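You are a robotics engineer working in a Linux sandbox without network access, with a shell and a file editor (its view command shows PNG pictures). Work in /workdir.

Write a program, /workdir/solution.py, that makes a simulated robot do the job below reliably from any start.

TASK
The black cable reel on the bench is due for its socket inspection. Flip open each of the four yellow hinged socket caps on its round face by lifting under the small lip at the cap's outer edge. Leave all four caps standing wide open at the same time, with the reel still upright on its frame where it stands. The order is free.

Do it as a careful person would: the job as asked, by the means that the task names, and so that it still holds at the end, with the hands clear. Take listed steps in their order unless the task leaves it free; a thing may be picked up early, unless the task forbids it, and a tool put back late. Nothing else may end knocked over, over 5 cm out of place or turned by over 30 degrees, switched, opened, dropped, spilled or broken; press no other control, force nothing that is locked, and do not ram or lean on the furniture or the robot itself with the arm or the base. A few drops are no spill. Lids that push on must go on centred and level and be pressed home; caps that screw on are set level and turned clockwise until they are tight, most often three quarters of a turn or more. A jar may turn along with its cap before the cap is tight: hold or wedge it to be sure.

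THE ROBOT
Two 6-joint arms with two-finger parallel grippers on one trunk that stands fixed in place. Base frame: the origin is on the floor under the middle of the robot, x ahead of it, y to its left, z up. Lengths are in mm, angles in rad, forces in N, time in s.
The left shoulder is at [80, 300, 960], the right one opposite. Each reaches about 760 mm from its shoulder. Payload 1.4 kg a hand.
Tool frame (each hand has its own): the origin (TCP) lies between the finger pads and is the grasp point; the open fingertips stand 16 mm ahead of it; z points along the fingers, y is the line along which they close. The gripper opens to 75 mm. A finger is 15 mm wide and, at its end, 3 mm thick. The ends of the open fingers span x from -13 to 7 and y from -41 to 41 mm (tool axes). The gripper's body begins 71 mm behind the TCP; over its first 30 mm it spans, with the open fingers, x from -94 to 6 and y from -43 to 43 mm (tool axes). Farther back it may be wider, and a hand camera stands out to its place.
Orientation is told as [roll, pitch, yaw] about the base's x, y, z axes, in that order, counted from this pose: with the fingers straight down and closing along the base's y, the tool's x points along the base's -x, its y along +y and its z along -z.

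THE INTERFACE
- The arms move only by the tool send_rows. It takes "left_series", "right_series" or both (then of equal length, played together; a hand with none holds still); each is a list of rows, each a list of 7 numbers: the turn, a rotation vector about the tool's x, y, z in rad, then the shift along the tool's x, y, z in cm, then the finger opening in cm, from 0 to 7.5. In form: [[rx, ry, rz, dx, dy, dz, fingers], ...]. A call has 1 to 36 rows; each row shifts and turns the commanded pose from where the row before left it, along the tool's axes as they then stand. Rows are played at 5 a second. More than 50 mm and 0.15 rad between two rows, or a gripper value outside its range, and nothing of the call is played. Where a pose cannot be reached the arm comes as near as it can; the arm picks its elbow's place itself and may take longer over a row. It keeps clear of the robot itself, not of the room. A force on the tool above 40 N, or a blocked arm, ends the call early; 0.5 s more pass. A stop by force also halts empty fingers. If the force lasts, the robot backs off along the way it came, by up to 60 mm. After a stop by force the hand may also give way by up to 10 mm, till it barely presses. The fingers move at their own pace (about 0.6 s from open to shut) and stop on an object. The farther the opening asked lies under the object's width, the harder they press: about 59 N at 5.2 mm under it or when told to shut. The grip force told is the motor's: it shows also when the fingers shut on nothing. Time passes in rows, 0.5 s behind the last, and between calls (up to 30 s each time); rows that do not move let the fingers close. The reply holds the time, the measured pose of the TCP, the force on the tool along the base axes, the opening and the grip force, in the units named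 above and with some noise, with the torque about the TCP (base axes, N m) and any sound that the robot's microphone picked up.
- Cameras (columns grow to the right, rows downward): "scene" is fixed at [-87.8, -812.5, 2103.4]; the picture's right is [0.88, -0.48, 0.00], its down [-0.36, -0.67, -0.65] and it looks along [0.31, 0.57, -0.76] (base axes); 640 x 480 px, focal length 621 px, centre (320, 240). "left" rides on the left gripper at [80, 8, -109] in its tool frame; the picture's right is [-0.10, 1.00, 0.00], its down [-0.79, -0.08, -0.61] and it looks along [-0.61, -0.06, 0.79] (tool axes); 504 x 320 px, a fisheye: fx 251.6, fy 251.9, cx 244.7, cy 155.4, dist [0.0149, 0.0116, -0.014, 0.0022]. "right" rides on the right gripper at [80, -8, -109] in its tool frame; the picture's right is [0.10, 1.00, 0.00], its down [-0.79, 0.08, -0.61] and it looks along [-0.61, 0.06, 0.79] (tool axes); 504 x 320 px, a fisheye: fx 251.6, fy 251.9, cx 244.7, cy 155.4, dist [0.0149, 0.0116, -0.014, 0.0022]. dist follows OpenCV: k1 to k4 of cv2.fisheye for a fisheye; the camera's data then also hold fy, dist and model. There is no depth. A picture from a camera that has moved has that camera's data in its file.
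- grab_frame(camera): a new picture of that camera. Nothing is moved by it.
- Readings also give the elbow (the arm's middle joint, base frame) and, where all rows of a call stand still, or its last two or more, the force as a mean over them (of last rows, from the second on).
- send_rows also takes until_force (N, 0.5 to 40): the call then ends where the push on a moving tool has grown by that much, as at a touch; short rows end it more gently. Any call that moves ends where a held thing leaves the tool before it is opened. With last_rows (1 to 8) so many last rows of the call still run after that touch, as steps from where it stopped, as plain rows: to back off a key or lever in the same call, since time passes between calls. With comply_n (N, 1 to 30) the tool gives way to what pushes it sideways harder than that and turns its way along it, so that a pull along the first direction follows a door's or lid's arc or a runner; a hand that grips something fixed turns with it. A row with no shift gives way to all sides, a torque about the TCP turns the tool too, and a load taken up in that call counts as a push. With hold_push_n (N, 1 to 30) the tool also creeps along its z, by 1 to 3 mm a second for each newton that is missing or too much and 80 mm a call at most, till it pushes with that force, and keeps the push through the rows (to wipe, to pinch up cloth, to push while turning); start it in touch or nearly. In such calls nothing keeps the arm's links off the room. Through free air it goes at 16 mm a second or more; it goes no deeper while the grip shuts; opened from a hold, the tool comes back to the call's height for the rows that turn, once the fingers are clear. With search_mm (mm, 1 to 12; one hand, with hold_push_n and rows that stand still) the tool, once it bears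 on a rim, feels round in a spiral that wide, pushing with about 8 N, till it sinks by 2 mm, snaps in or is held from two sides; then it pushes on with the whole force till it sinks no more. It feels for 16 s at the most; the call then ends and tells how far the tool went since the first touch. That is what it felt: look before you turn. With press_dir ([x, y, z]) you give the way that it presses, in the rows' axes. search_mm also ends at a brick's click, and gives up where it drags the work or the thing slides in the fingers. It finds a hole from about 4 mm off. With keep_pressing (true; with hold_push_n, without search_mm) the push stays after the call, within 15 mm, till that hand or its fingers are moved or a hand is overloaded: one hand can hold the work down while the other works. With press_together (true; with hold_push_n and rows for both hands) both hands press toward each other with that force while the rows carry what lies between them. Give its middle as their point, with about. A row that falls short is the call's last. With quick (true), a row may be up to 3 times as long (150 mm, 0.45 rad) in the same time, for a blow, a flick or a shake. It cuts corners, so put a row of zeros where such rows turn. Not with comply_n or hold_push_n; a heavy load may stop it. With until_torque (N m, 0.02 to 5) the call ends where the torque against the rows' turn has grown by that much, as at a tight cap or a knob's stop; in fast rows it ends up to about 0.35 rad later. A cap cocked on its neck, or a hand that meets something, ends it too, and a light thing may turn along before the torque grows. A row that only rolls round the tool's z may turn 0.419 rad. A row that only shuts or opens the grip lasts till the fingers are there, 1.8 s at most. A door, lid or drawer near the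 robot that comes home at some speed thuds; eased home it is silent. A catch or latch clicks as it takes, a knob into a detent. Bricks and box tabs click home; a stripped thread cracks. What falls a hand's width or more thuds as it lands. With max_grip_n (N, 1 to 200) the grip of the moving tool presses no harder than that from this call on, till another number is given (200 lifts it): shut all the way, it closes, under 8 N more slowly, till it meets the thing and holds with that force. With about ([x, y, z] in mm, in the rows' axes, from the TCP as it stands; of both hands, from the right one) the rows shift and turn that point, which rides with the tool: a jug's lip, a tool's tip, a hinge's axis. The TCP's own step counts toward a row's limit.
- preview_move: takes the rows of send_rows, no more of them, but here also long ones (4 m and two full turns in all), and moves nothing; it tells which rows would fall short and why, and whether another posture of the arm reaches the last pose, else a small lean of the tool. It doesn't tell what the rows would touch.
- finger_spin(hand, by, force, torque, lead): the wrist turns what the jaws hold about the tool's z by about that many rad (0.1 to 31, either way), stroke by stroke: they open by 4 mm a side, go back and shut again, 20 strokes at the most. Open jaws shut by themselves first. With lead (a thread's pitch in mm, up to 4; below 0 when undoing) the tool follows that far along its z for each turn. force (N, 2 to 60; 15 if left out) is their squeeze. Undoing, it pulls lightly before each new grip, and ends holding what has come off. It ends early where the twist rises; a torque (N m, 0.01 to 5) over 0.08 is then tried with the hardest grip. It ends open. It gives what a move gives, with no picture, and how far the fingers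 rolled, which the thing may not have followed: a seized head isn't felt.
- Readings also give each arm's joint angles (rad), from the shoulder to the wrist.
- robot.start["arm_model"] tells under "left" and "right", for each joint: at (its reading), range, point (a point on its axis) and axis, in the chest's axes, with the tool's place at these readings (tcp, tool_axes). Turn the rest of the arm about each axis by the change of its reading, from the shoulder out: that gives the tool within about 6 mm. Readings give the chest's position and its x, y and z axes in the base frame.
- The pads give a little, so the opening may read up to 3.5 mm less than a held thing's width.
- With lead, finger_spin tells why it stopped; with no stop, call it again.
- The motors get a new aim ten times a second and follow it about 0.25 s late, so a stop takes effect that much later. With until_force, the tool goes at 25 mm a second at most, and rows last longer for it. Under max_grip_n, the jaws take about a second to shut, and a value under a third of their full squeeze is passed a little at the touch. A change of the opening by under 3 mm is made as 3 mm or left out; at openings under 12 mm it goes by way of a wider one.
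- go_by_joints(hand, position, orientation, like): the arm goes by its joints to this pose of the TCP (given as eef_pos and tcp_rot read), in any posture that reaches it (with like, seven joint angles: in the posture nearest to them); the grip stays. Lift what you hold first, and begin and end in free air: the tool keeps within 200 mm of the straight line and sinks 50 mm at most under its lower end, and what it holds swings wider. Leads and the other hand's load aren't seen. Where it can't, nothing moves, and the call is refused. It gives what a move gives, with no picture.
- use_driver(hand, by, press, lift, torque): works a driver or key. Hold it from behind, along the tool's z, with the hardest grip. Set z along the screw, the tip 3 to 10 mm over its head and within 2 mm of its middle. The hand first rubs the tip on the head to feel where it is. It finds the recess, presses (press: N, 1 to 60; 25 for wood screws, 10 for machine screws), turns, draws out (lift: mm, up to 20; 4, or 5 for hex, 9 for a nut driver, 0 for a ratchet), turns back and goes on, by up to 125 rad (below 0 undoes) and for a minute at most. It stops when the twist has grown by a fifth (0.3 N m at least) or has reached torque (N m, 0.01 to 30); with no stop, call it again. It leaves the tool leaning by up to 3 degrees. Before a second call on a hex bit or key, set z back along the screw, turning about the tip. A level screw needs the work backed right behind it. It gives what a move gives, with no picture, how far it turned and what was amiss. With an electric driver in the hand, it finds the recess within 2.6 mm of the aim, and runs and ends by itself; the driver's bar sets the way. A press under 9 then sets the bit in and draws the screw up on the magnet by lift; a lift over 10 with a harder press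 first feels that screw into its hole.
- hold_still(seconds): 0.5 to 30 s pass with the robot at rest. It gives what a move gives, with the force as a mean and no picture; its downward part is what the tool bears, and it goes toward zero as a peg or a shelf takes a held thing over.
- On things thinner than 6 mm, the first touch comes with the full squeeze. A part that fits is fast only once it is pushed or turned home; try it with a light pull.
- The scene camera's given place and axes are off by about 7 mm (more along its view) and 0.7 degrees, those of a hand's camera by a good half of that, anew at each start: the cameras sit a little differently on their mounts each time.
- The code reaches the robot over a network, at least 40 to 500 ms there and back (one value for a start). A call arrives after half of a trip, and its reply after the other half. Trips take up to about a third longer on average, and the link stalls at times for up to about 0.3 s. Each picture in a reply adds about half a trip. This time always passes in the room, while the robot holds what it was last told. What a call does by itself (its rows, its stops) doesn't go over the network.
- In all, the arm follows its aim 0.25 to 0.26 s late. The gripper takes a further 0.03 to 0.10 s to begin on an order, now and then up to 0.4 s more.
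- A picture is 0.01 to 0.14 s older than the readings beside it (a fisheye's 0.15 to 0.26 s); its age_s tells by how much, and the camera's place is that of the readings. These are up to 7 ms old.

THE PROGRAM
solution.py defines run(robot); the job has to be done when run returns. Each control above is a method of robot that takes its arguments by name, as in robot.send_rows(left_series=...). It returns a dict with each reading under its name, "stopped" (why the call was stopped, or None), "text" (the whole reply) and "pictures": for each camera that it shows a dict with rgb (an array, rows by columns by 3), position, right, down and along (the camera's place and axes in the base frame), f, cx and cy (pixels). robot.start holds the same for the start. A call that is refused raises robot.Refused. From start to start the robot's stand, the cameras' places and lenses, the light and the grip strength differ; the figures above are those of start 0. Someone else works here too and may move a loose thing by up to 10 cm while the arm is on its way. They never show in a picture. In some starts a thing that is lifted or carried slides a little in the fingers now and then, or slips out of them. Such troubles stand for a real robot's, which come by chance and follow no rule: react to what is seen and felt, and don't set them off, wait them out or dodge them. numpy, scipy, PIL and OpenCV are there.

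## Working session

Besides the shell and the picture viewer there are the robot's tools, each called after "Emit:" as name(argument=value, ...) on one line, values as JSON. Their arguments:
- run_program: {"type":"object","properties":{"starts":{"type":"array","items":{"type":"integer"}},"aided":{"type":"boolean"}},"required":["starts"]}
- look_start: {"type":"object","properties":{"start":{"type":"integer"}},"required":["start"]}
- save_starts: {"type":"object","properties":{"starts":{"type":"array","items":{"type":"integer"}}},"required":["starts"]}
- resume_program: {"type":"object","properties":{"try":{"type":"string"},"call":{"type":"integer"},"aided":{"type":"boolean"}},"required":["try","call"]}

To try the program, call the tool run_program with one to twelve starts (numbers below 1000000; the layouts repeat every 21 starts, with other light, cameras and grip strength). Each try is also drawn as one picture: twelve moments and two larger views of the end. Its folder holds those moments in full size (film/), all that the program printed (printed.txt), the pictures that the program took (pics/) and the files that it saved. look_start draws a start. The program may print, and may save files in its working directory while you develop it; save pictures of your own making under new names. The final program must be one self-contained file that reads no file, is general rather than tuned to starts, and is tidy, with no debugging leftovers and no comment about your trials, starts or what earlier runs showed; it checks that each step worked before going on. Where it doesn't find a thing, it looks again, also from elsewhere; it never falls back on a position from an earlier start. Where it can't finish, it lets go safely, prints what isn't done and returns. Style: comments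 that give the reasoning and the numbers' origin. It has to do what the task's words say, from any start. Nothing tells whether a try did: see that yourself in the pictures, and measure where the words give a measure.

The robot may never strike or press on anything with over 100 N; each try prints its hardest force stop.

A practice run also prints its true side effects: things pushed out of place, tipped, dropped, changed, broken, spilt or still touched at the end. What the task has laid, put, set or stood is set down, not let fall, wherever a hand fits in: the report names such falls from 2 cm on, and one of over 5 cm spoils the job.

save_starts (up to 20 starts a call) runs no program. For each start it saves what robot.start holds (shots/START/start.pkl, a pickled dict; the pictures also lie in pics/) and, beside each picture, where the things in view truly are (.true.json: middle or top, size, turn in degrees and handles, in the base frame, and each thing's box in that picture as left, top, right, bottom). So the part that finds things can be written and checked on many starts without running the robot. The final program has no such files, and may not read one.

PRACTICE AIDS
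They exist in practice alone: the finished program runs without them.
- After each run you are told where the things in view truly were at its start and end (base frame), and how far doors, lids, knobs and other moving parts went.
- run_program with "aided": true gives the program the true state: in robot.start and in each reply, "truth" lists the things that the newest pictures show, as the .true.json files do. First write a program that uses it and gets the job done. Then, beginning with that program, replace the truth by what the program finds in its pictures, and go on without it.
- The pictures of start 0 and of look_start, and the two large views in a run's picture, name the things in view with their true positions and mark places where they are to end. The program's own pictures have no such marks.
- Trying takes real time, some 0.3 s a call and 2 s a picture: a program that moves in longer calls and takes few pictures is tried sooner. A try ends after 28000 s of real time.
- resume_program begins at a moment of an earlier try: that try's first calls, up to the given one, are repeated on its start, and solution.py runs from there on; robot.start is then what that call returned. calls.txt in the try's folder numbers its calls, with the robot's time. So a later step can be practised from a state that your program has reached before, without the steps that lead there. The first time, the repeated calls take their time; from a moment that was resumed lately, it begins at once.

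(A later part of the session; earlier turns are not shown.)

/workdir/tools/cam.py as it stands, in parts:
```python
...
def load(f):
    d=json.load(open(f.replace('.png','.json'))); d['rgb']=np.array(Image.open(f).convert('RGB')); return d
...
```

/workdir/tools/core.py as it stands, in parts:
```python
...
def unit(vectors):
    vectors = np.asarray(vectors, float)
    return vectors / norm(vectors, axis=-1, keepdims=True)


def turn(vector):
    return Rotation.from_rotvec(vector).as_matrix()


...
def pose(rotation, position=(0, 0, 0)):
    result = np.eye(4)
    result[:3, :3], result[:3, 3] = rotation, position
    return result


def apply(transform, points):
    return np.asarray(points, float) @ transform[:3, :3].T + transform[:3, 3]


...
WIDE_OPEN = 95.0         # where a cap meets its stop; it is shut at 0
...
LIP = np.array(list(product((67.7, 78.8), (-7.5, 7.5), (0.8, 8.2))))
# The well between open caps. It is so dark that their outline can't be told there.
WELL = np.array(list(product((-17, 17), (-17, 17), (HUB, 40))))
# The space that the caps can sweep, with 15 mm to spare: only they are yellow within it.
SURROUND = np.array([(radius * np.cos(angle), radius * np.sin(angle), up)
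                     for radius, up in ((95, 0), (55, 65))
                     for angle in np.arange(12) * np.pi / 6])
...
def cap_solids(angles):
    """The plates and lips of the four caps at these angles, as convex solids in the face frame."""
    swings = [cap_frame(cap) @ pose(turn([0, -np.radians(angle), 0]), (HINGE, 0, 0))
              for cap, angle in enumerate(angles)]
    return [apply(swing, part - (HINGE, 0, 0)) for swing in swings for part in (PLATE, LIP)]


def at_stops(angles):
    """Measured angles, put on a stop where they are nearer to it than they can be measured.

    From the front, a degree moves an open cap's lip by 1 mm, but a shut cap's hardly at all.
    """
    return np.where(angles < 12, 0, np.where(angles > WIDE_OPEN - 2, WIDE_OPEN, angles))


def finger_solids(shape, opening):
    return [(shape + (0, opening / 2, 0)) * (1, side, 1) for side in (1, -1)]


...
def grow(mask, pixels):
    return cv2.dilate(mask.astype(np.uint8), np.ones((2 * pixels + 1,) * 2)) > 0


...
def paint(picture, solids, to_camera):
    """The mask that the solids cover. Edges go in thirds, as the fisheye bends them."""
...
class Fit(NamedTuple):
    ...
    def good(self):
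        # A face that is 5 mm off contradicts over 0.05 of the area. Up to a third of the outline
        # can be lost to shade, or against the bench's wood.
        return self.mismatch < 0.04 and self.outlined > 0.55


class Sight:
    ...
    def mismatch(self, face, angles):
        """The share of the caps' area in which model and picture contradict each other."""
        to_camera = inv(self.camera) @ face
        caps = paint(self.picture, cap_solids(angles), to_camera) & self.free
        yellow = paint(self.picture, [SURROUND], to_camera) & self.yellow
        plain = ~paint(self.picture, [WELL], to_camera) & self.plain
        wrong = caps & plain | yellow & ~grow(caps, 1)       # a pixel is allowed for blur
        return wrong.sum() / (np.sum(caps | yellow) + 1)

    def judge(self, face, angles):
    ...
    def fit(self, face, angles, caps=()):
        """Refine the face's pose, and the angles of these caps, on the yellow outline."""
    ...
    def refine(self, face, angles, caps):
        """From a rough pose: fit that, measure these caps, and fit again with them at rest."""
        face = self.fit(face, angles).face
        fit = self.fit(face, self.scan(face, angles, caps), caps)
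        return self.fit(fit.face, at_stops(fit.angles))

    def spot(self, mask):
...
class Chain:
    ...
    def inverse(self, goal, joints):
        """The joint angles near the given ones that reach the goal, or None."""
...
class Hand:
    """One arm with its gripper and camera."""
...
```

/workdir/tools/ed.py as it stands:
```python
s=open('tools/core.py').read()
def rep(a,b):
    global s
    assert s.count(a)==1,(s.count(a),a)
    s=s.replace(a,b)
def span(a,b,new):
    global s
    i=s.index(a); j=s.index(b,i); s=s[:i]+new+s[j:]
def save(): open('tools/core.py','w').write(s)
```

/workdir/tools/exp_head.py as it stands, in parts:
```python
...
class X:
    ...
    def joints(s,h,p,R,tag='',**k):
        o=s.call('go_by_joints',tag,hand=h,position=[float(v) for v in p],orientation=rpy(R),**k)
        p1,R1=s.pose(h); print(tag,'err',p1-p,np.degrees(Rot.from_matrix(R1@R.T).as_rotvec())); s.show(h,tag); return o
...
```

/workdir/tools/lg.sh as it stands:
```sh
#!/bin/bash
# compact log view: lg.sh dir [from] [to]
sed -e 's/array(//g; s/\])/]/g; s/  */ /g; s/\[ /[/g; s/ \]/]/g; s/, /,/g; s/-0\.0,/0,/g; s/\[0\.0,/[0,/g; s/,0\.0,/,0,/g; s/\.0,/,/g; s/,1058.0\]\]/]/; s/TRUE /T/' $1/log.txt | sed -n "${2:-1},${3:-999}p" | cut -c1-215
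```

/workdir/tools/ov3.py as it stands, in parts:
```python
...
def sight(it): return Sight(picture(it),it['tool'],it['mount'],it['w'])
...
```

View /tmp/a.png

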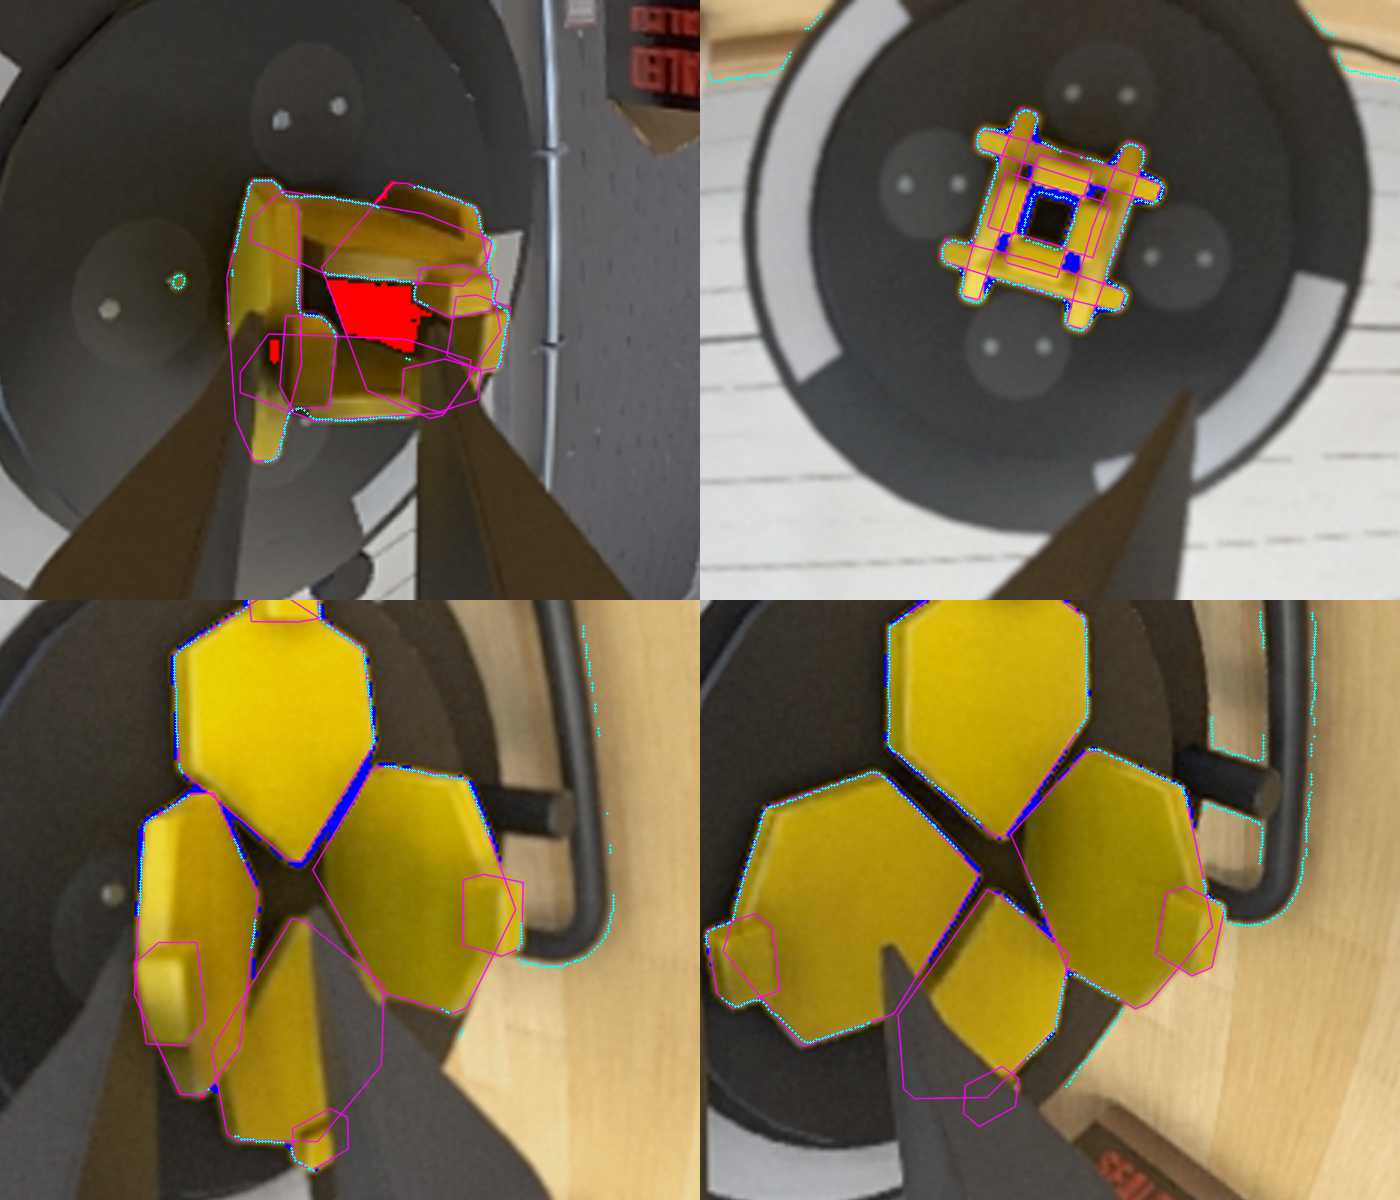

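```bash
cd /workdir && cat > /tmp/e.py <<'E'
import sys; sys.path.insert(0,'tools')
from ed import *
rep('''        caps = paint(self.picture, cap_solids(angles), to_camera) & self.free
        yellow = paint(self.picture, [SURROUND], to_camera) & self.yellow
        plain = ~paint(self.picture, [WELL], to_camera) & self.plain
        wrong = caps & plain | yellow & ~grow(caps, 1)       # a pixel is allowed for blur
        return wrong.sum() / (np.sum(caps | yellow) + 1)
''','''        caps = paint(self.picture, cap_solids(angles), to_camera) & self.free
        yellow = paint(self.picture, [SURROUND], to_camera) & self.yellow
        wrong = caps & self.plain | yellow & ~grow(caps, 1)      # a pixel is allowed for blur
        wrong &= ~paint(self.picture, [WELL], to_camera)
        return wrong.sum() / (np.sum(caps | yellow) + 1)
''')
span('def at_stops(angles):','def finger_solids','''def at_stops(angles, from_front):
    """Measured angles, put on a stop where they are nearer to it than they can be measured.

    From the front, a degree moves an open cap's lip by 1 mm, but a shut cap's hardly at all.
    """
    shut = angles < (12 if from_front else 5)
    return np.where(shut, 0, np.where(angles > WIDE_OPEN - 2, WIDE_OPEN, angles))


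''')
rep('''        return self.fit(fit.face, at_stops(fit.angles))
''','''        return self.fit(fit.face, np.where(measured, at_stops(fit.angles, from_front), angles))
''')
rep('''        return self.fit(fit.face, np.where(measured, at_stops(fit.angles, from_front), angles))
''','''        from_front = unit(apply(inv(fit.face), self.camera[:3, 3]))[2] > 0.9     # within 26 degrees
        return self.fit(fit.face, at_stops(fit.angles, from_front))
''')
save()
E
python /tmp/e.py && cat > tools/ev3.py <<'E'
# ev3.py part noise out: perturbed priors, keep all results
import sys; sys.path.insert(0,'tools')
from ov3 import *
part,noise=int(sys.argv[1]),float(sys.argv[2]); rng=np.random.default_rng(part)
its=pickle.load(open('tools/rp.pkl','rb'))[part::2]; R=[]
for it in its:
    if it['kind']=='search': continue
    S=sight(it); ref=S.refine(it['face'],it['a'],it['caps']); tip=apply(it['tool'],(0,0,16))
    for k in range(2):
        n=noise*(1+2*k); d=pose(turn(rng.normal(0,.02*n,3)),rng.normal(0,3*n,3))
        f=S.refine(ref.face@d,it['a0'],it['caps']); e=apply(inv(f.face),tip)-apply(inv(ref.face),tip)
        if it['kind']=='front': e=(inv(ref.face)@f.face)[:3,3]
        R.append(dict(id=it['run'].split('start')[1]+':'+str(it['n']),kind=it['kind'],k=k,m=f.mismatch,o=f.outlined,e=e,da=abs(f.angles-ref.angles).max(),rm=ref.mismatch,ro=ref.outlined,ff=unit(apply(inv(ref.face),S.camera[:3,3]))[2]))
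pickle.dump(R,open(f'/tmp/ev3_{part}.pkl','wb'))
E
cat > tools/ev3s.py <<'E'
import pickle,numpy as np
np.set_printoptions(precision=3,suppress=True,linewidth=200)
R=pickle.load(open('/tmp/ev3_0.pkl','rb'))+pickle.load(open('/tmp/ev3_1.pkl','rb'))
g=lambda k:np.array([r[k] for r in R]); e=np.linalg.norm(g('e'),axis=1); front=g('kind')=='front'
print('ref mismatch',np.percentile(g('rm'),[50,99,100]),'outlined',np.percentile(g('ro'),[0,1,50]),'ff front',np.percentile(g('ff')[front],[0,5,50]),'goal',np.percentile(g('ff')[~front],[50,90,100]))
wrong=np.where(front,(e>12)|(g('da')>8),(e>4)|(g('da')>10))
for k in (0,1): print('k',k,'wrong',wrong[g('k')==k].sum(),'of',(g('k')==k).sum())
for m in (.02,.03,.04):
  for o in (.4,.45,.5,.55): ok=(g('m')<m)&(g('o')>o); print(m,o,'accepted wrong',(ok&wrong).sum(),'rejected right',(~ok&~wrong).sum())
for r,w in zip(R,wrong):
    if w and r['m']<.04 and r['o']>.4: print(r['id'],r['kind'],r['k'],'%.3f/%.2f'%(r['m'],r['o']),'ref %.3f/%.2f'%(r['rm'],r['ro']),r['e'].round(1),round(r['da']))
E
export OMP_NUM_THREADS=1; python tools/ev3.py 0 1.3 & python tools/ev3.py 1 1.3; wait; python tools/ev3s.py
```

```text
ref mismatch [0.    0.01  0.014] outlined [0.62  0.711 0.911] ff front [0.99  0.995 0.999] goal [0.7   0.866 0.944]
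k 0 wrong 0 of 571
k 1 wrong 32 of 571
0.02 0.4 accepted wrong 9 rejected right 0
0.02 0.45 accepted wrong 9 rejected right 0
0.02 0.5 accepted wrong 9 rejected right 0
0.02 0.55 accepted wrong 9 rejected right 0
0.03 0.4 accepted wrong 9 rejected right 0
0.03 0.45 accepted wrong 9 rejected right 0
0.03 0.5 accepted wrong 9 rejected right 0
0.03 0.55 accepted wrong 9 rejected right 0
0.04 0.4 accepted wrong 9 rejected right 0
0.04 0.45 accepted wrong 9 rejected right 0
0.04 0.5 accepted wrong 9 rejected right 0
0.04 0.55 accepted wrong 9 rejected right 0
103:12 front 1 0.003/0.99 ref 0.000/0.98 [ 0.  -0.   0.3] 13
105:30 goal 1 0.000/0.96 ref 0.000/0.96 [-0.4 -3.8 -2. ] 0
108:4 front 1 0.001/0.94 ref 0.001/0.94 [ 0.1 -0.  -1.3] 12
110:30 goal 1 0.001/0.99 ref 0.001/0.99 [0.2 4.2 2.8] 0
102:38 goal 1 0.005/0.89 ref 0.001/0.98 [-2.6  0.1  4.6] 6
104:41 goal 1 0.003/0.92 ref 0.001/0.92 [ 0.2 13.1  3.7] 7
104:47 goal 1 0.001/0.96 ref 0.001/0.95 [0.2 6.  1.2] 6
110:31 goal 1 0.001/0.95 ref 0.000/0.94 [-0.2 -5.3 -3.4] 0
2:32 goal 1 0.000/0.99 ref 0.000/0.99 [0.6 4.6 2.5] 0
```

```bash
cd /workdir && cat > /tmp/e.py <<'E'
import sys; sys.path.insert(0,'tools')
from ed import *
rep('''        from_front = unit(apply(inv(fit.face), self.camera[:3, 3]))[2] > 0.9     # within 26 degrees
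        return self.fit(fit.face, at_stops(fit.angles, from_front))
''','''        return self.fit(fit.face, at_stops(fit.angles, from_front=len(caps) > 1))
''')
rep('''    From the front, a degree moves an open cap's lip by 1 mm, but a shut cap's hardly at all.
    """
    shut = angles < (12 if from_front else 5)
''','''    From the front, a degree moves an open cap's lip by 1 mm, but the first 20 move a shut cap's
    by only 3 mm. The cap in work is seen from the side, where a degree is always about 1 mm.
    """
    shut = angles < (20 if from_front else 5)
''')
rep('''        # A face that is 5 mm off contradicts over 0.05 of the area. Up to a third of the outline
        # can be lost to shade, or against the bench's wood.
        return self.mismatch < 0.04 and self.outlined > 0.55
''','''        # A face that is 5 mm off contradicts about 0.05 of the area, and blur alone 0.01. Nearly
        # half of the outline can be lost to shade, or against the bench's wood.
        return self.mismatch < 0.03 and self.outlined > 0.5
''')
rep('''# The well between open caps. It is so dark that their outline can't be told there.
''','''# The well between open caps. It is so dark and narrow that their outline can't be told there.
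''')
save()
E
python /tmp/e.py && cat >> tools/shim.py <<'E'
import pickle as _pk
_M=[]
_move=Hand.move
def _move2(self,*goals,step=35):
    q0,p0,a0=self.joints.copy(),self.pose,self.aim; sent=[]
    send=self.send; self.send=lambda aims:(sent.extend(aims),send(aims))
    try: _move(self,*goals,step=step)
    finally:
        del self.send; q=q0; Q=[]
        for a in [a0]+sent:
            r=self.chain.inverse(a,q); q=q if r is None else r; Q.append(q)
        _M.append(dict(side=self.side,q0=q0,p0=p0,Q=np.array(Q),q=self.joints.copy(),p=self.pose,goal=goals[-1],qgoal=self.chain.inverse(goals[-1],q),qik=self.chain.inverse(self.pose,self.joints),step=step,clock=_S['clock'],F=_S['force'],lead=None if 'lead' not in _S else (_S['lead'][0].cap,np.array(_S['lead'][1]))))
        _S['lead_last']=_S.get('lead'); _pk.dump((self.robot.start['arm_model'],_M),open('moves.pkl','wb'))
Hand.move=_move2
E
cat tools/core.py tools/shim.py > solution.py && python -c "import solution" && rm -f log.txt
```

```text
(no output)
```

Emit:
run_program(starts=[100,106,104,112,113,114])

```text
start 100: the program ran to its end; ended at 125 s after 96 calls; force stops 0; side effects: none; picture: runs/014_start100/film.png
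truly, at the start (base frame, mm): cable reel first socket flap middle [660.0, 68.0, 1096.0], turned to 0.1 degrees (shut 0.0, open 95.0); cable reel second socket flap middle [660.0, 36.0, 1041.0], turned to -0.0 degrees (shut 0.0, open 95.0); cable reel third socket flap middle [660.0, 91.0, 1009.0], turned to -0.0 degrees (shut 0.0, open 95.0); cable reel fourth socket flap middle [660.0, 123.0, 1064.0], turned to 0.0 degrees (shut 0.0, open 95.0); tall carton long front flap middle [444.0, 304.0, 653.0], turned to 96.0 degrees (shut 0.0, open 190.0); staple gun lever middle [388.0, -629.0, 914.0], turned to -0.0 degrees (shut 0.0, open 22.0); paper roll stand far brake knob middle [246.0, 501.0, 605.0], turned to -0.0 degrees (shut 0.0, open 120.0); staple gun middle [459.0, -649.0, 914.0], turned -90.0 degrees; paper roll stand tear bar middle [20.0, 552.0, 754.0], turned to -0.0 degrees (shut 0.0, open 18.0); moulded foam insert middle [640.0, 535.0, 1006.0], turned -93.0 degrees; tall carton short right flap middle [608.0, 200.0, 618.0], turned to 61.7 degrees (shut 0.0, open 190.0); black-taped carton middle [645.0, 535.0, 980.0], turned -93.0 degrees
truly, at the end (base frame, mm): cable reel first socket flap middle [637.0, 75.0, 1069.0], turned to 95.0 degrees (shut 0.0, open 95.0); cable reel second socket flap middle [637.0, 64.0, 1048.0], turned to 95.0 degrees (shut 0.0, open 95.0); cable reel third socket flap middle [637.0, 85.0, 1036.0], turned to 94.0 degrees (shut 0.0, open 95.0); cable reel fourth socket flap middle [637.0, 96.0, 1057.0], turned to 95.0 degrees (shut 0.0, open 95.0); staple gun lever middle [388.0, -629.0, 914.0], turned to -0.0 degrees (shut 0.0, open 22.0); moulded foam insert middle [640.0, 535.0, 1006.0], turned -93.0 degrees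; staple gun middle [459.0, -649.0, 914.0], turned -90.0 degrees; black-taped carton middle [645.0, 535.0, 980.0], turned -93.0 degrees
truly, parts that move: cable reel first socket flap turns from 0 (shut) to 95 (open) degrees: 0.1 at the start, 0.1 to 95 on the way, 95 at the end; cable reel second socket flap turns from 0 (shut) to 95 (open) degrees: -0 at the start, -0 to 95 on the way, 95 at the end; cable reel third socket flap turns from 0 (shut) to 95 (open) degrees: -0 at the start, -0 to 95 on the way, 94 at the end; cable reel fourth socket flap turns from 0 (shut) to 95 (open) degrees: 0 at the start, 0 to 95 on the way, 95 at the end; tall carton long front flap turns from 0 (shut) to 190 (open) degrees: 96 at the start, 96 to 96 on the way, 96 at the end; staple gun lever turns from 0 (shut) to 22 (open) degrees: -0 at the start, -0 to -0 on the way, -0 at the end; paper roll stand far brake knob turns from 0 (shut) to 120 (open) degrees: -0 at the start, -0 to -0 on the way, -0 at the end; paper roll stand tear bar turns from 0 (shut) to 18 (open) degrees: -0 at the start, -0 to -0 on the way, -0 at the end
All four caps stand wide open.

start 106: the program ran to its end; ended at 131 s after 95 calls; force stops 0; side effects: none; picture: runs/014_start106/film.png
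truly, at the start (base frame, mm): cable reel first socket flap middle [660.0, 68.0, 1096.0], turned to 0.1 degrees (shut 0.0, open 95.0); cable reel second socket flap middle [660.0, 36.0, 1041.0], turned to -0.0 degrees (shut 0.0, open 95.0); cable reel third socket flap middle [660.0, 91.0, 1009.0], turned to -0.0 degrees (shut 0.0, open 95.0); cable reel fourth socket flap middle [660.0, 123.0, 1064.0], turned to 0.0 degrees (shut 0.0, open 95.0); tall carton long front flap middle [444.0, 304.0, 653.0], turned to 96.0 degrees (shut 0.0, open 190.0); staple gun lever middle [388.0, -629.0, 914.0], turned to -0.0 degrees (shut 0.0, open 22.0); paper roll stand far brake knob middle [246.0, 501.0, 605.0], turned to -0.0 degrees (shut 0.0, open 120.0); staple gun middle [459.0, -649.0, 914.0], turned -90.0 degrees; paper roll stand tear bar middle [20.0, 552.0, 754.0], turned to -0.0 degrees (shut 0.0, open 18.0); moulded foam insert middle [640.0, 535.0, 1006.0], turned -93.0 degrees; tall carton short right flap middle [608.0, 200.0, 618.0], turned to 61.7 degrees (shut 0.0, open 190.0); black-taped carton middle [645.0, 535.0, 980.0], turned -93.0 degrees
truly, at the end (base frame, mm): cable reel first socket flap middle [638.0, 76.0, 1069.0], turned to 95.0 degrees (shut 0.0, open 95.0); cable reel second socket flap middle [638.0, 64.0, 1048.0], turned to 95.0 degrees (shut 0.0, open 95.0); cable reel third socket flap middle [638.0, 85.0, 1036.0], turned to 94.1 degrees (shut 0.0, open 95.0); cable reel fourth socket flap middle [638.0, 97.0, 1057.0], turned to 95.0 degrees (shut 0.0, open 95.0); staple gun lever middle [388.0, -629.0, 914.0], turned to -0.0 degrees (shut 0.0, open 22.0); moulded foam insert middle [640.0, 535.0, 1006.0], turned -93.0 degrees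; black-taped carton middle [645.0, 535.0, 980.0], turned -93.0 degrees; staple gun middle [459.0, -649.0, 914.0], turned -90.0 degrees
truly, parts that move: cable reel first socket flap turns from 0 (shut) to 95 (open) degrees: 0.1 at the start, 0.1 to 95 on the way, 95 at the end; cable reel second socket flap turns from 0 (shut) to 95 (open) degrees: -0 at the start, -0 to 95 on the way, 95 at the end; cable reel third socket flap turns from 0 (shut) to 95 (open) degrees: -0 at the start, -0 to 95 on the way, 94.1 at the end; cable reel fourth socket flap turns from 0 (shut) to 95 (open) degrees: 0 at the start, 0 to 95 on the way, 95 at the end; tall carton long front flap turns from 0 (shut) to 190 (open) degrees: 96 at the start, 96 to 96 on the way, 96 at the end; staple gun lever turns from 0 (shut) to 22 (open) degrees: -0 at the start, -0 to -0 on the way, -0 at the end; paper roll stand far brake knob turns from 0 (shut) to 120 (open) degrees: -0 at the start, -0 to -0 on the way, -0 at the end; paper roll stand tear bar turns from 0 (shut) to 18 (open) degrees: -0 at the start, -0 to -0 on the way, -0 at the end
All four caps stand wide open.

start 104: the program ran to its end; ended at 156 s after 118 calls; force stops 0; side effects: none; picture: runs/014_start104/film.png
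truly, at the start (base frame, mm): cable reel first socket flap middle [610.0, 68.0, 1096.0], turned to 0.1 degrees (shut 0.0, open 95.0); cable reel second socket flap middle [610.0, 36.0, 1041.0], turned to -0.0 degrees (shut 0.0, open 95.0); cable reel third socket flap middle [610.0, 91.0, 1009.0], turned to -0.0 degrees (shut 0.0, open 95.0); cable reel fourth socket flap middle [610.0, 123.0, 1064.0], turned to 0.0 degrees (shut 0.0, open 95.0); tall carton long front flap middle [394.0, 304.0, 653.0], turned to 96.0 degrees (shut 0.0, open 190.0); staple gun lever middle [338.0, -629.0, 914.0], turned to -0.0 degrees (shut 0.0, open 22.0); staple gun middle [409.0, -649.0, 914.0], turned -90.0 degrees; paper roll stand far brake knob middle [196.0, 501.0, 605.0], turned to -0.0 degrees (shut 0.0, open 120.0); moulded foam insert middle [590.0, 535.0, 1006.0], turned -93.0 degrees; tall carton short right flap middle [558.0, 200.0, 618.0], turned to 61.7 degrees (shut 0.0, open 190.0); black-taped carton middle [595.0, 535.0, 980.0], turned -93.0 degrees; paper roll stand tear bar middle [-30.0, 552.0, 754.0], turned to -0.0 degrees (shut 0.0, open 18.0); stretch film dispenser middle [769.0, -287.0, 936.0], turned -52.0 degrees
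truly, at the end (base frame, mm): cable reel first socket flap middle [588.0, 75.0, 1069.0], turned to 95.0 degrees (shut 0.0, open 95.0); cable reel second socket flap middle [588.0, 63.0, 1048.0], turned to 95.0 degrees (shut 0.0, open 95.0); cable reel third socket flap middle [588.0, 84.0, 1036.0], turned to 93.9 degrees (shut 0.0, open 95.0); cable reel fourth socket flap middle [588.0, 96.0, 1057.0], turned to 95.0 degrees (shut 0.0, open 95.0); moulded foam insert middle [590.0, 535.0, 1006.0], turned -93.0 degrees; black-taped carton middle [595.0, 535.0, 980.0], turned -93.0 degrees; staple gun lever middle [338.0, -629.0, 914.0], turned to -0.0 degrees (shut 0.0, open 22.0); cable reel drum middle [689.0, 79.0, 1052.0], turned to 1.3 degrees (shut 0.0, open 360.0); staple gun middle [409.0, -649.0, 914.0], turned -90.0 degrees; black-taped carton long back flap middle [696.0, 530.0, 1079.0], turned to 42.0 degrees (shut 0.0, open 190.0); cable reel middle [695.0, 79.0, 1058.0], turned -90.0 degrees; stretch film dispenser middle [769.0, -287.0, 936.0], turned -52.0 degrees
truly, parts that move: cable reel first socket flap turns from 0 (shut) to 95 (open) degrees: 0.1 at the start, 0.1 to 95 on the way, 95 at the end; cable reel second socket flap turns from 0 (shut) to 95 (open) degrees: -0 at the start, -0 to 95 on the way, 95 at the end; cable reel third socket flap turns from 0 (shut) to 95 (open) degrees: -0 at the start, -0 to 95 on the way, 93.9 at the end; cable reel fourth socket flap turns from 0 (shut) to 95 (open) degrees: 0 at the start, 0 to 95 on the way, 95 at the end; tall carton long front flap turns from 0 (shut) to 190 (open) degrees: 96 at the start, 96 to 96 on the way, 96 at the end; staple gun lever turns from 0 (shut) to 22 (open) degrees: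 -0 at the start, -0 to -0 on the way, -0 at the end; paper roll stand far brake knob turns from 0 (shut) to 120 (open) degrees: -0 at the start, -0 to -0 on the way, -0 at the end; tall carton short right flap turns from 0 (shut) to 190 (open) degrees: 61.7 at the start, 61.7 to 61.7 on the way, 61.7 at the end
The right cap, try 1: the fingertip does not get down beside the lip.
All four caps stand wide open.

start 112: the program ran to its end; ended at 132 s after 91 calls; force stops 0; side effects: none; picture: runs/014_start112/film.png
truly, at the start (base frame, mm): cable reel first socket flap middle [660.0, 68.0, 1096.0], turned to 0.1 degrees (shut 0.0, open 95.0); cable reel second socket flap middle [660.0, 36.0, 1041.0], turned to -0.0 degrees (shut 0.0, open 95.0); cable reel third socket flap middle [660.0, 91.0, 1009.0], turned to -0.0 degrees (shut 0.0, open 95.0); cable reel fourth socket flap middle [660.0, 123.0, 1064.0], turned to 0.0 degrees (shut 0.0, open 95.0); tall carton long front flap middle [444.0, 304.0, 653.0], turned to 96.0 degrees (shut 0.0, open 190.0); staple gun lever middle [388.0, -629.0, 914.0], turned to -0.0 degrees (shut 0.0, open 22.0); paper roll stand far brake knob middle [246.0, 501.0, 605.0], turned to -0.0 degrees (shut 0.0, open 120.0); staple gun middle [459.0, -649.0, 914.0], turned -90.0 degrees; paper roll stand tear bar middle [20.0, 552.0, 754.0], turned to -0.0 degrees (shut 0.0, open 18.0); moulded foam insert middle [640.0, 535.0, 1006.0], turned -93.0 degrees; tall carton short right flap middle [608.0, 200.0, 618.0], turned to 61.7 degrees (shut 0.0, open 190.0); black-taped carton middle [645.0, 535.0, 980.0], turned -93.0 degrees
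truly, at the end (base frame, mm): cable reel first socket flap middle [639.0, 75.0, 1069.0], turned to 95.0 degrees (shut 0.0, open 95.0); cable reel second socket flap middle [638.0, 64.0, 1047.0], turned to 95.0 degrees (shut 0.0, open 95.0); cable reel third socket flap middle [638.0, 86.0, 1034.0], turned to 89.9 degrees (shut 0.0, open 95.0); cable reel fourth socket flap middle [639.0, 97.0, 1058.0], turned to 95.0 degrees (shut 0.0, open 95.0); staple gun lever middle [388.0, -629.0, 914.0], turned to -0.0 degrees (shut 0.0, open 22.0); moulded foam insert middle [640.0, 535.0, 1006.0], turned -93.0 degrees; black-taped carton middle [645.0, 535.0, 980.0], turned -93.0 degrees; staple gun middle [459.0, -649.0, 914.0], turned -90.0 degrees; cable reel drum middle [739.0, 80.0, 1052.0], turned to 2.4 degrees (shut 0.0, open 360.0)
truly, parts that move: cable reel first socket flap turns from 0 (shut) to 95 (open) degrees: 0.1 at the start, 0.1 to 95 on the way, 95 at the end; cable reel second socket flap turns from 0 (shut) to 95 (open) degrees: -0 at the start, -0 to 95 on the way, 95 at the end; cable reel third socket flap turns from 0 (shut) to 95 (open) degrees: -0 at the start, -0 to 90.9 on the way, 89.9 at the end; cable reel fourth socket flap turns from 0 (shut) to 95 (open) degrees: 0 at the start, 0 to 95 on the way, 95 at the end; tall carton long front flap turns from 0 (shut) to 190 (open) degrees: 96 at the start, 96 to 96 on the way, 96 at the end; staple gun lever turns from 0 (shut) to 22 (open) degrees: -0 at the start, -0 to -0 on the way, -0 at the end; paper roll stand far brake knob turns from 0 (shut) to 120 (open) degrees: -0 at the start, -0 to -0 on the way, -0 at the end; paper roll stand tear bar turns from 0 (shut) to 18 (open) degrees: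 -0 at the start, -0 to -0 on the way, -0 at the end
All four caps stand wide open.

start 113: the program ran to its end; ended at 135 s after 92 calls; force stops 0; side effects: none; picture: runs/014_start113/film.png
truly, at the start (base frame, mm): cable reel first socket flap middle [610.0, 68.0, 1096.0], turned to 0.1 degrees (shut 0.0, open 95.0); cable reel second socket flap middle [610.0, 36.0, 1041.0], turned to -0.0 degrees (shut 0.0, open 95.0); cable reel third socket flap middle [610.0, 91.0, 1009.0], turned to -0.0 degrees (shut 0.0, open 95.0); cable reel fourth socket flap middle [610.0, 123.0, 1064.0], turned to 0.0 degrees (shut 0.0, open 95.0); tall carton long front flap middle [394.0, 304.0, 653.0], turned to 96.0 degrees (shut 0.0, open 190.0); staple gun lever middle [338.0, -629.0, 914.0], turned to -0.0 degrees (shut 0.0, open 22.0); staple gun middle [409.0, -649.0, 914.0], turned -90.0 degrees; paper roll stand far brake knob middle [196.0, 501.0, 605.0], turned to -0.0 degrees (shut 0.0, open 120.0); moulded foam insert middle [590.0, 535.0, 1006.0], turned -93.0 degrees; black-taped carton middle [595.0, 535.0, 980.0], turned -93.0 degrees; tall carton short right flap middle [558.0, 200.0, 618.0], turned to 61.7 degrees (shut 0.0, open 190.0); paper roll stand tear bar middle [-30.0, 552.0, 754.0], turned to -0.0 degrees (shut 0.0, open 18.0); stretch film dispenser middle [769.0, -287.0, 936.0], turned -52.0 degrees
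truly, at the end (base frame, mm): cable reel first socket flap middle [589.0, 76.0, 1069.0], turned to 95.0 degrees (shut 0.0, open 95.0); cable reel second socket flap middle [589.0, 64.0, 1048.0], turned to 95.0 degrees (shut 0.0, open 95.0); cable reel third socket flap middle [589.0, 86.0, 1036.0], turned to 94.0 degrees (shut 0.0, open 95.0); cable reel fourth socket flap middle [589.0, 97.0, 1057.0], turned to 95.0 degrees (shut 0.0, open 95.0); moulded foam insert middle [590.0, 535.0, 1006.0], turned -93.0 degrees; black-taped carton middle [595.0, 535.0, 980.0], turned -93.0 degrees; staple gun lever middle [338.0, -629.0, 914.0], turned to -0.0 degrees (shut 0.0, open 22.0); cable reel drum middle [690.0, 80.0, 1052.0], turned to 1.6 degrees (shut 0.0, open 360.0); staple gun middle [409.0, -649.0, 914.0], turned -90.0 degrees; black-taped carton long back flap middle [696.0, 530.0, 1079.0], turned to 42.0 degrees (shut 0.0, open 190.0); cable reel middle [695.0, 80.0, 1058.0], turned -90.0 degrees
truly, parts that move: cable reel first socket flap turns from 0 (shut) to 95 (open) degrees: 0.1 at the start, 0 to 95 on the way, 95 at the end; cable reel second socket flap turns from 0 (shut) to 95 (open) degrees: -0 at the start, -0 to 95 on the way, 95 at the end; cable reel third socket flap turns from 0 (shut) to 95 (open) degrees: -0 at the start, -0 to 95 on the way, 94 at the end; cable reel fourth socket flap turns from 0 (shut) to 95 (open) degrees: 0 at the start, 0 to 95 on the way, 95 at the end; tall carton long front flap turns from 0 (shut) to 190 (open) degrees: 96 at the start, 96 to 96 on the way, 96 at the end; staple gun lever turns from 0 (shut) to 22 (open) degrees: -0 at the start, -0 to -0 on the way, -0 at the end; paper roll stand far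 brake knob turns from 0 (shut) to 120 (open) degrees: -0 at the start, -0 to -0 on the way, -0 at the end; tall carton short right flap turns from 0 (shut) to 190 (open) degrees: 61.7 at the start, 61.7 to 61.7 on the way, 61.7 at the end
All four caps stand wide open.

start 114: the program ran to its end; ended at 123 s after 88 calls; force stops 0; side effects: none; picture: runs/014_start114/film.png
truly, at the start (base frame, mm): cable reel first socket flap middle [560.0, 68.0, 1096.0], turned to 0.1 degrees (shut 0.0, open 95.0); cable reel second socket flap middle [560.0, 36.0, 1041.0], turned to -0.0 degrees (shut 0.0, open 95.0); cable reel third socket flap middle [560.0, 91.0, 1009.0], turned to -0.0 degrees (shut 0.0, open 95.0); cable reel fourth socket flap middle [560.0, 123.0, 1064.0], turned to 0.0 degrees (shut 0.0, open 95.0); staple gun lever middle [288.0, -629.0, 914.0], turned to -0.0 degrees (shut 0.0, open 22.0); staple gun middle [359.0, -649.0, 914.0], turned -90.0 degrees; moulded foam insert middle [540.0, 535.0, 1006.0], turned -93.0 degrees; black-taped carton middle [545.0, 535.0, 980.0], turned -93.0 degrees; staple gun magazine slider middle [403.0, -753.0, 914.0], slid to 0.0 (shut 0.0, open 90.0); tall carton long front flap middle [344.0, 304.0, 653.0], turned to 96.0 degrees (shut 0.0, open 190.0); cable reel drum middle [637.0, 80.0, 1052.0], turned to 0.2 degrees (shut 0.0, open 360.0); black-taped carton long back flap middle [646.0, 530.0, 1079.0], turned to 42.0 degrees (shut 0.0, open 190.0); cable reel middle [643.0, 80.0, 1058.0], turned -90.0 degrees
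truly, at the end (base frame, mm): cable reel first socket flap middle [539.0, 75.0, 1069.0], turned to 95.0 degrees (shut 0.0, open 95.0); cable reel second socket flap middle [538.0, 64.0, 1048.0], turned to 95.0 degrees (shut 0.0, open 95.0); cable reel third socket flap middle [538.0, 85.0, 1036.0], turned to 94.1 degrees (shut 0.0, open 95.0); cable reel fourth socket flap middle [539.0, 96.0, 1057.0], turned to 95.0 degrees (shut 0.0, open 95.0); moulded foam insert middle [540.0, 535.0, 1006.0], turned -93.0 degrees; cable reel drum middle [639.0, 79.0, 1052.0], turned to 1.2 degrees (shut 0.0, open 360.0); black-taped carton middle [545.0, 535.0, 980.0], turned -93.0 degrees; black-taped carton long back flap middle [646.0, 530.0, 1079.0], turned to 42.0 degrees (shut 0.0, open 190.0); cable reel middle [645.0, 79.0, 1058.0], turned -90.0 degrees; stretch film dispenser middle [719.0, -287.0, 936.0], turned -52.0 degrees; staple gun middle [359.0, -649.0, 914.0], turned -90.0 degrees
truly, parts that move: cable reel first socket flap turns from 0 (shut) to 95 (open) degrees: 0.1 at the start, 0.1 to 95 on the way, 95 at the end; cable reel second socket flap turns from 0 (shut) to 95 (open) degrees: -0 at the start, -0 to 95 on the way, 95 at the end; cable reel third socket flap turns from 0 (shut) to 95 (open) degrees: -0 at the start, -0 to 95 on the way, 94.1 at the end; cable reel fourth socket flap turns from 0 (shut) to 95 (open) degrees: 0 at the start, 0 to 95 on the way, 95 at the end; staple gun lever turns from 0 (shut) to 22 (open) degrees: -0 at the start, -0 to -0 on the way, -0 at the end; staple gun magazine slider slides from 0 (shut) to 90 (open) mm: 0 at the start, 0 to 0 on the way, 0 at the end; tall carton long front flap turns from 0 (shut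) to 190 (open) degrees: 96 at the start, 96 to 96 on the way, 96 at the end; cable reel drum turns from 0 (shut) to 360 (open) degrees: 0.2 at the start, -0.6 to 1.4 on the way, 1.2 at the end
All four caps stand wide open.
```

```bash
cd /workdir && python tools/sm.py 'runs/014_*'; tools/lg.sh runs/014_start112 3 16;  tools/lg.sh runs/014_start112 | grep FRONT; echo; tools/lg.sh runs/014_start104 35 52; cat > tools/lag.py <<'E'
import sys,glob,pickle; sys.path.insert(0,'tools')
import numpy as np
np.set_printoptions(precision=1,suppress=True,linewidth=220)
for d in sorted(glob.glob(sys.argv[1])):
    am,M=pickle.load(open(d+'/moves.pkl','rb'))
    for side in ('left','right'):
        out=[]
        for j in range(6):
            r={1:[],-1:[]}
            for m in M:
                if m['side']!=side or m['step']<8 or m['qik'] is None: continue
                Q=m['Q']; dq=m['qik'][j]-m['q0'][j]; last=Q[-1][j]-Q[-2][j]
                if abs(dq)>.012 and np.sign(last)==np.sign(dq): r[int(np.sign(dq))].append(1000*(Q[-1][j]-m['qik'][j]))
            out.append(' '.join(f'{np.median(v):5.1f}±{np.std(v):3.1f}' if v else '   --    ' for v in r.values()))
        print(d[-3:],side[0],' | '.join(out))
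E
python tools/lag.py 'runs/014_*'
```

```text
014_start100 m0.98 m0.98 S F | 2@0 l20,35 c23 n7 F | 0@0 l25,0 c143 n7 F | 1@0 l40,0 c76 n11 F | 3@0 r40,15 c36 F n7 F q<0.003 o>0.73 F<18 [95. 95. 95. 95.]
014_start104 m0.98 m0.98 S F | 2@0 l20,35 c19 n7 F | 0@0 l30,0 c155 n7 F | 1@0 l40,0 c69 n7 F | 3@0 r40,15 c29 F n10 F | 3@0 r40,30 c44 n10 F q<0.002 o>0.72 F<13 [95. 95. 95. 95.]
     > The right cap, try 1: the fingertip does not get down beside the lip.
014_start106 m0.99 m1.00 S F | 2@0 l20,35 c24 n7 F | 0@0 l25,0 c147 n7 F | 1@0 l40,0 c67 n7 F | 3@0 r40,15 c40 F n10 F q<0.009 o>0.79 F<18 [95. 95. 95. 95.]
014_start112 m0.99 m0.98 S F | 2@0 l20,40 c17 n7 F | 0@0 l25,0 c138 n7 F | 1@0 l40,0 c60 n8 F | 3@0 r40,15 c32 F n7 F q<0.003 o>0.75 F<14 [95.  95.  90.1 95. ]
014_start113 m1.00 m0.98 S F | 2@0 l20,35 c17 n7 F | 0@0 l30,0 c157 n7 F | 1@0 l40,0 c66 n8 F | 3@0 r40,15 c39 F n8 F q<0.003 o>0.71 F<12 [95. 95. 95. 95.]
014_start114 m0.99 m1.00 S F | 2@0 l20,40 c24 n7 F | 0@0 l40,15 c182 n7 F | 1@0 l40,0 c68 n7 F | 3@0 r40,15 c40 F n7 F q<0.009 o>0.71 F<14 [95. 95. 95. 95.]
 11.1 SEARCH pic3 ([679.1,68.8,1061.7],[0.01,-0.3,0.96],[0.,0.,0.,0.]) 0.044/0.61 0.001/0.79 0.319/0.22 2.2s
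 16.0 FRONT pic4 left [665.7 75.2 1064.1] [-0.02,-0.25,0.97] q 0.002/0.98 [0. 0. 0. 0.] 
 16.0 === cap 2 at 0 left tilt 20 lean 40 w 75 cam -0.42 room 0.35 clear 17
 20.4 pic5 goal [65. 85.] tip [68.8 4.1 80.7] read [65.9 0.3 85.9] F [-2.4 -0.2 -0.4] q 0.000/0.95 [0. 0. 0. 0.] 
 22.1 pic6 goal [86.3 24.5] tip [81. -0.9 23.9] read [84.7 -0.3 24.2] F [-2.6 -0.7 8.1] q 0.000/0.98 [0. 0. 0. 0.] 
 23.9 pic7 goal [86.3 8.5] tip [86.6 -1.5 8.6] read [85.6 -1.3 8.4] F [-1.5 -2. 8.1] q 0.000/0.99 [0. 0. 0. 0.] 
 25.9 pic8 goal [80.3 -1.5] tip [79.3 -2.9 -1.6] read [79.3 0.6 -0.5] F [-0.3 -2.5 3.5] q 0.000/0.94 [0. 0. 0. 0.] 
 27.8 pic9 goal [69.8 -1.] tip [79.4 -2.1 -1.3] read [77.8 -1.5 -1.2] F [1.4 -1.2 4.5] q 0.000/0.96 [0. 0. 0. 0.] 
 30.9 pic10 goal [58. 21.6] tip [73.7 -0.1 20.7] read [72.8 -0.3 20.7] F [2.9 0.2 -5.5] q 0.000/0.88 [0. 0. 23. 0.] 
 34.0 pic11 goal [45.7 43.6] tip [51.6 1.2 44.8] read [50.9 0.3 43.9] F [2.1 1.2 -4.5] q 0.003/0.86 [0. 0. 55.5 0.] 
 37.1 withdraw from [22.8 1.5 52.2] F [2.8 -1.2 3.]
 42.7 FRONT pic12 left [665.3 76.1 1063.8] [-0.03,-0.23,0.97] q 0.001/0.94 [0. 0. 91.5 0.] 
 42.7 === cap 0 at 0 left tilt 25 lean 0 w 45 cam -0.23 room 0.18 clear 138
 47.2 pic13 goal [65. 85.] tip [65.6 -4.6 85.1] read [63.4 -0.8 85.5] F [-0.5 1.8 1.8] q 0.002/0.82 [0. 0. 91.5 0.] 
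 16.0 FRONT pic4 left [665.7 75.2 1064.1] [-0.02,-0.25,0.97] q 0.002/0.98 [0. 0. 0. 0.] 
 42.7 FRONT pic12 left [665.3 76.1 1063.8] [-0.03,-0.23,0.97] q 0.001/0.94 [0. 0. 91.5 0.] 
 70.1 FRONT pic20 left [664.5 75.8 1062.6] [-0.03,-0.23,0.97] q 0.000/0.96 [95. 0. 91.2 0.] 
 96.5 FRONT pic29 left [661.2 76.4 1064.2] [-0.05,-0.23,0.97] q 0.000/1.00 [95. 95. 91.4 0.] 
 102.9 FRONT pic30 right [667.6 81.4 1043.3] [0.01,-0.29,0.96] q 0.001/0.98 [95. 95. 91.4 0.] 
 129.0 FRONT pic38 left [667.2 75.9 1064.6] [-0.05,-0.29,0.96] q 0.001/1.00 [95. 95. 90.1 95.] 

 93.2 === cap 3 at 0 right tilt 40 lean 15 w 32 cam -0.98 room 0.35 clear 29
 99.3 FRONT pic29 right [611.3 86.4 1068.6] [-0.01,-0.34,0.94] q 0.000/0.99 [95. 95. 95. 0.] 
 102.5 pic30 goal [65. 85.] tip [61.2 -9.8 82.2] read [65. 1.5 83.7] F [-3.1 3.8 0.3] q 0.000/0.97 [95. 95. 95. 0.] 
 104.5 pic31 goal [86.3 24.5] tip [90.7 -2.5 22.3] read [89. -1. 23.2] F [2.5 -0.6 8.1] q 0.000/0.94 [95. 95. 95. 0.] 
 106.0 pic32 goal [86.3 8.5] tip [88.9 0.6 6.8] read [89. 0.3 6.7] F [1.7 -0.1 6.1] q 0.001/0.90 [95. 95. 95. 0.] 
 107.7 pic33 goal [80.3 -1.5] tip [85.1 -0.9 2.] read [82.2 -5.8 2.2] F [5.5 2. 12.] q 0.001/0.89 [95. 95. 95. 0.] 
 109.1 pic34 goal [86.3 8.5] tip [87.6 -9.7 5.8] read [89. -6.2 6.8] F [-1.9 1.3 -3.9] q 0.002/0.87 [95. 95. 95. 0.] 
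 110.7 pic35 goal [86.3 8.5] tip [87.2 -2.5 8.1] read [86.7 -3.7 8.] F [-3. -1.5 -8.1] q 0.002/0.91 [95. 95. 95. 0.] 
 112.5 pic36 goal [80.3 -1.5] tip [81.4 1.5 1.5] read [81.7 -0.6 1.2] F [4.1 1.2 9.6] q 0.001/0.91 [95. 95. 95. 0.] 
 114.2 pic37 goal [86.3 8.5] tip [89.5 -11.9 8.4] read [89.1 -6.8 8.5] F [-2.4 -2.3 -8.3] q 0.001/0.93 [95. 95. 95. 0.] 
 115.8 pic38 goal [86.3 8.5] tip [88.5 -3.4 10.] read [88.8 -5.4 9.2] F [1.3 -3.9 0.2] q 0.001/0.89 [95. 95. 95. 0.] 
 117.6 pic39 goal [80.3 -1.5] tip [80.6 6.1 1.5] read [79.6 2.5 2.] F [6.3 0.4 10.8] q 0.000/0.95 [95. 95. 95. 0.] 
 117.6 withdraw from [80.6 6.1 1.5] F [6.3 0.4 10.8]
 122.4 FRONT pic40 right [606.6 87.9 1061.5] [-0.02,-0.39,0.92] q 0.001/0.99 [95. 95. 95. 0.] 
 122.4 === cap 3 at 0 right tilt 40 lean 30 w 32 cam -0.93 room 0.30 clear 44
 125.1 pic41 goal [65. 85.] tip [70.5 -21.2 89.3] read [67.7 -1.1 84.2] F [-3.7 0.2 -4.6] q 0.000/0.89 [95. 95. 95. 0.] 
 126.4 pic42 goal [65. 85.] tip [64.2 0.7 84.9] read [65.2 0.7 83.5] F [2. -2.8 3.4] q 0.001/0.90 [95. 95. 95. 0.] 
 128.5 pic43 goal [86.3 24.5] tip [86.8 2.3 17.5] read [86.1 -0.2 22.3] F [5. -1.8 10.4] q 0.000/0.92 [95. 95. 95. 0.] 
100 l   4.1±1.6  -3.5±3.6 |  10.2±3.0 -11.8±4.8 |   9.6±3.0  -7.5±5.4 |   4.8±5.6  -8.7±5.7 |   6.4±2.4  -5.1±4.8 |   5.0±2.2  -4.7±2.0
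100 r   2.8±0.6  -3.4±3.3 |  10.6±4.1 -11.2±4.4 |   8.5±5.0  -8.4±8.0 |   8.4±6.2  -9.7±4.8 |   0.1±4.8  -7.9±3.3 |   6.8±1.9  -5.4±2.1
104 l   6.3±2.6  -1.3±3.2 |  10.6±6.7  -2.3±8.1 |   2.8±5.1 -10.0±8.8 |   6.4±4.9  -9.6±4.4 |  11.3±3.1  -1.5±3.2 |   6.0±2.2  -4.1±2.4
104 r   4.7±3.0  -1.0±4.1 |   8.3±6.8 -16.2±5.0 |  10.9±4.1 -10.6±10.0 |   8.6±9.2 -10.9±3.4 |   7.8±3.8  -5.3±1.6 |   4.3±4.3  -3.6±2.8
106 l   3.7±0.9  -4.1±2.0 |  11.4±2.7  -8.5±5.6 |   6.3±2.3  -9.4±4.1 |  10.7±3.6 -11.6±3.9 |   6.7±3.3  -7.1±4.6 |   5.6±2.3  -6.7±2.8
106 r   3.1±0.7  -3.1±1.7 |  14.1±2.7  -1.0±5.7 |   9.8±3.0 -13.3±3.3 |   8.9±1.3 -13.2±4.1 |   2.6±0.0  -3.3±2.1 |   3.9±2.6  -4.4±1.5
112 l   3.3±2.7  -4.1±2.6 |  10.3±4.2  -6.9±5.8 |   6.3±4.6 -10.7±9.0 |  12.4±5.1  -1.3±8.3 |   6.0±4.9  -6.3±3.5 |   4.9±2.9  -4.8±3.1
112 r   6.6±4.8  -3.7±1.1 |  16.3±1.6  -6.4±4.9 |   8.2±4.7 -12.0±7.0 |   7.4±1.5  -8.2±1.4 |  18.4±0.0  -6.5±0.3 |   8.3±0.0  -4.9±0.4
113 l   1.3±2.0  -3.5±4.6 |  11.7±5.3 -11.4±6.6 |   7.6±3.7 -14.1±6.9 |   9.6±5.4  -5.6±4.5 |   2.7±2.0  -5.4±5.5 |   7.1±2.3  -7.0±4.2
113 r   0.8±1.1  -3.5±4.4 |  12.6±4.8  -5.1±8.1 |  10.5±5.5  -7.7±5.0 |  13.8±3.3 -12.8±3.1 |   3.8±2.3  -8.4±6.1 |   3.8±0.0  -3.7±5.3
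114 l   4.0±4.6  -5.4±4.3 |  10.1±3.1  -7.0±4.0 |   8.9±2.8  -7.9±7.0 |   5.9±6.2  -9.6±9.9 |   5.8±5.5  -7.9±4.4 |   5.9±3.3  -7.7±2.4
114 r  -0.4±2.6  -3.8±1.0 |  18.4±7.2  -4.7±3.8 |   8.7±2.4 -16.4±9.2 |   3.5±8.2  -8.7±5.2 |   0.7±3.2  -6.7±2.1 |   8.9±5.1  -4.5±1.9
```

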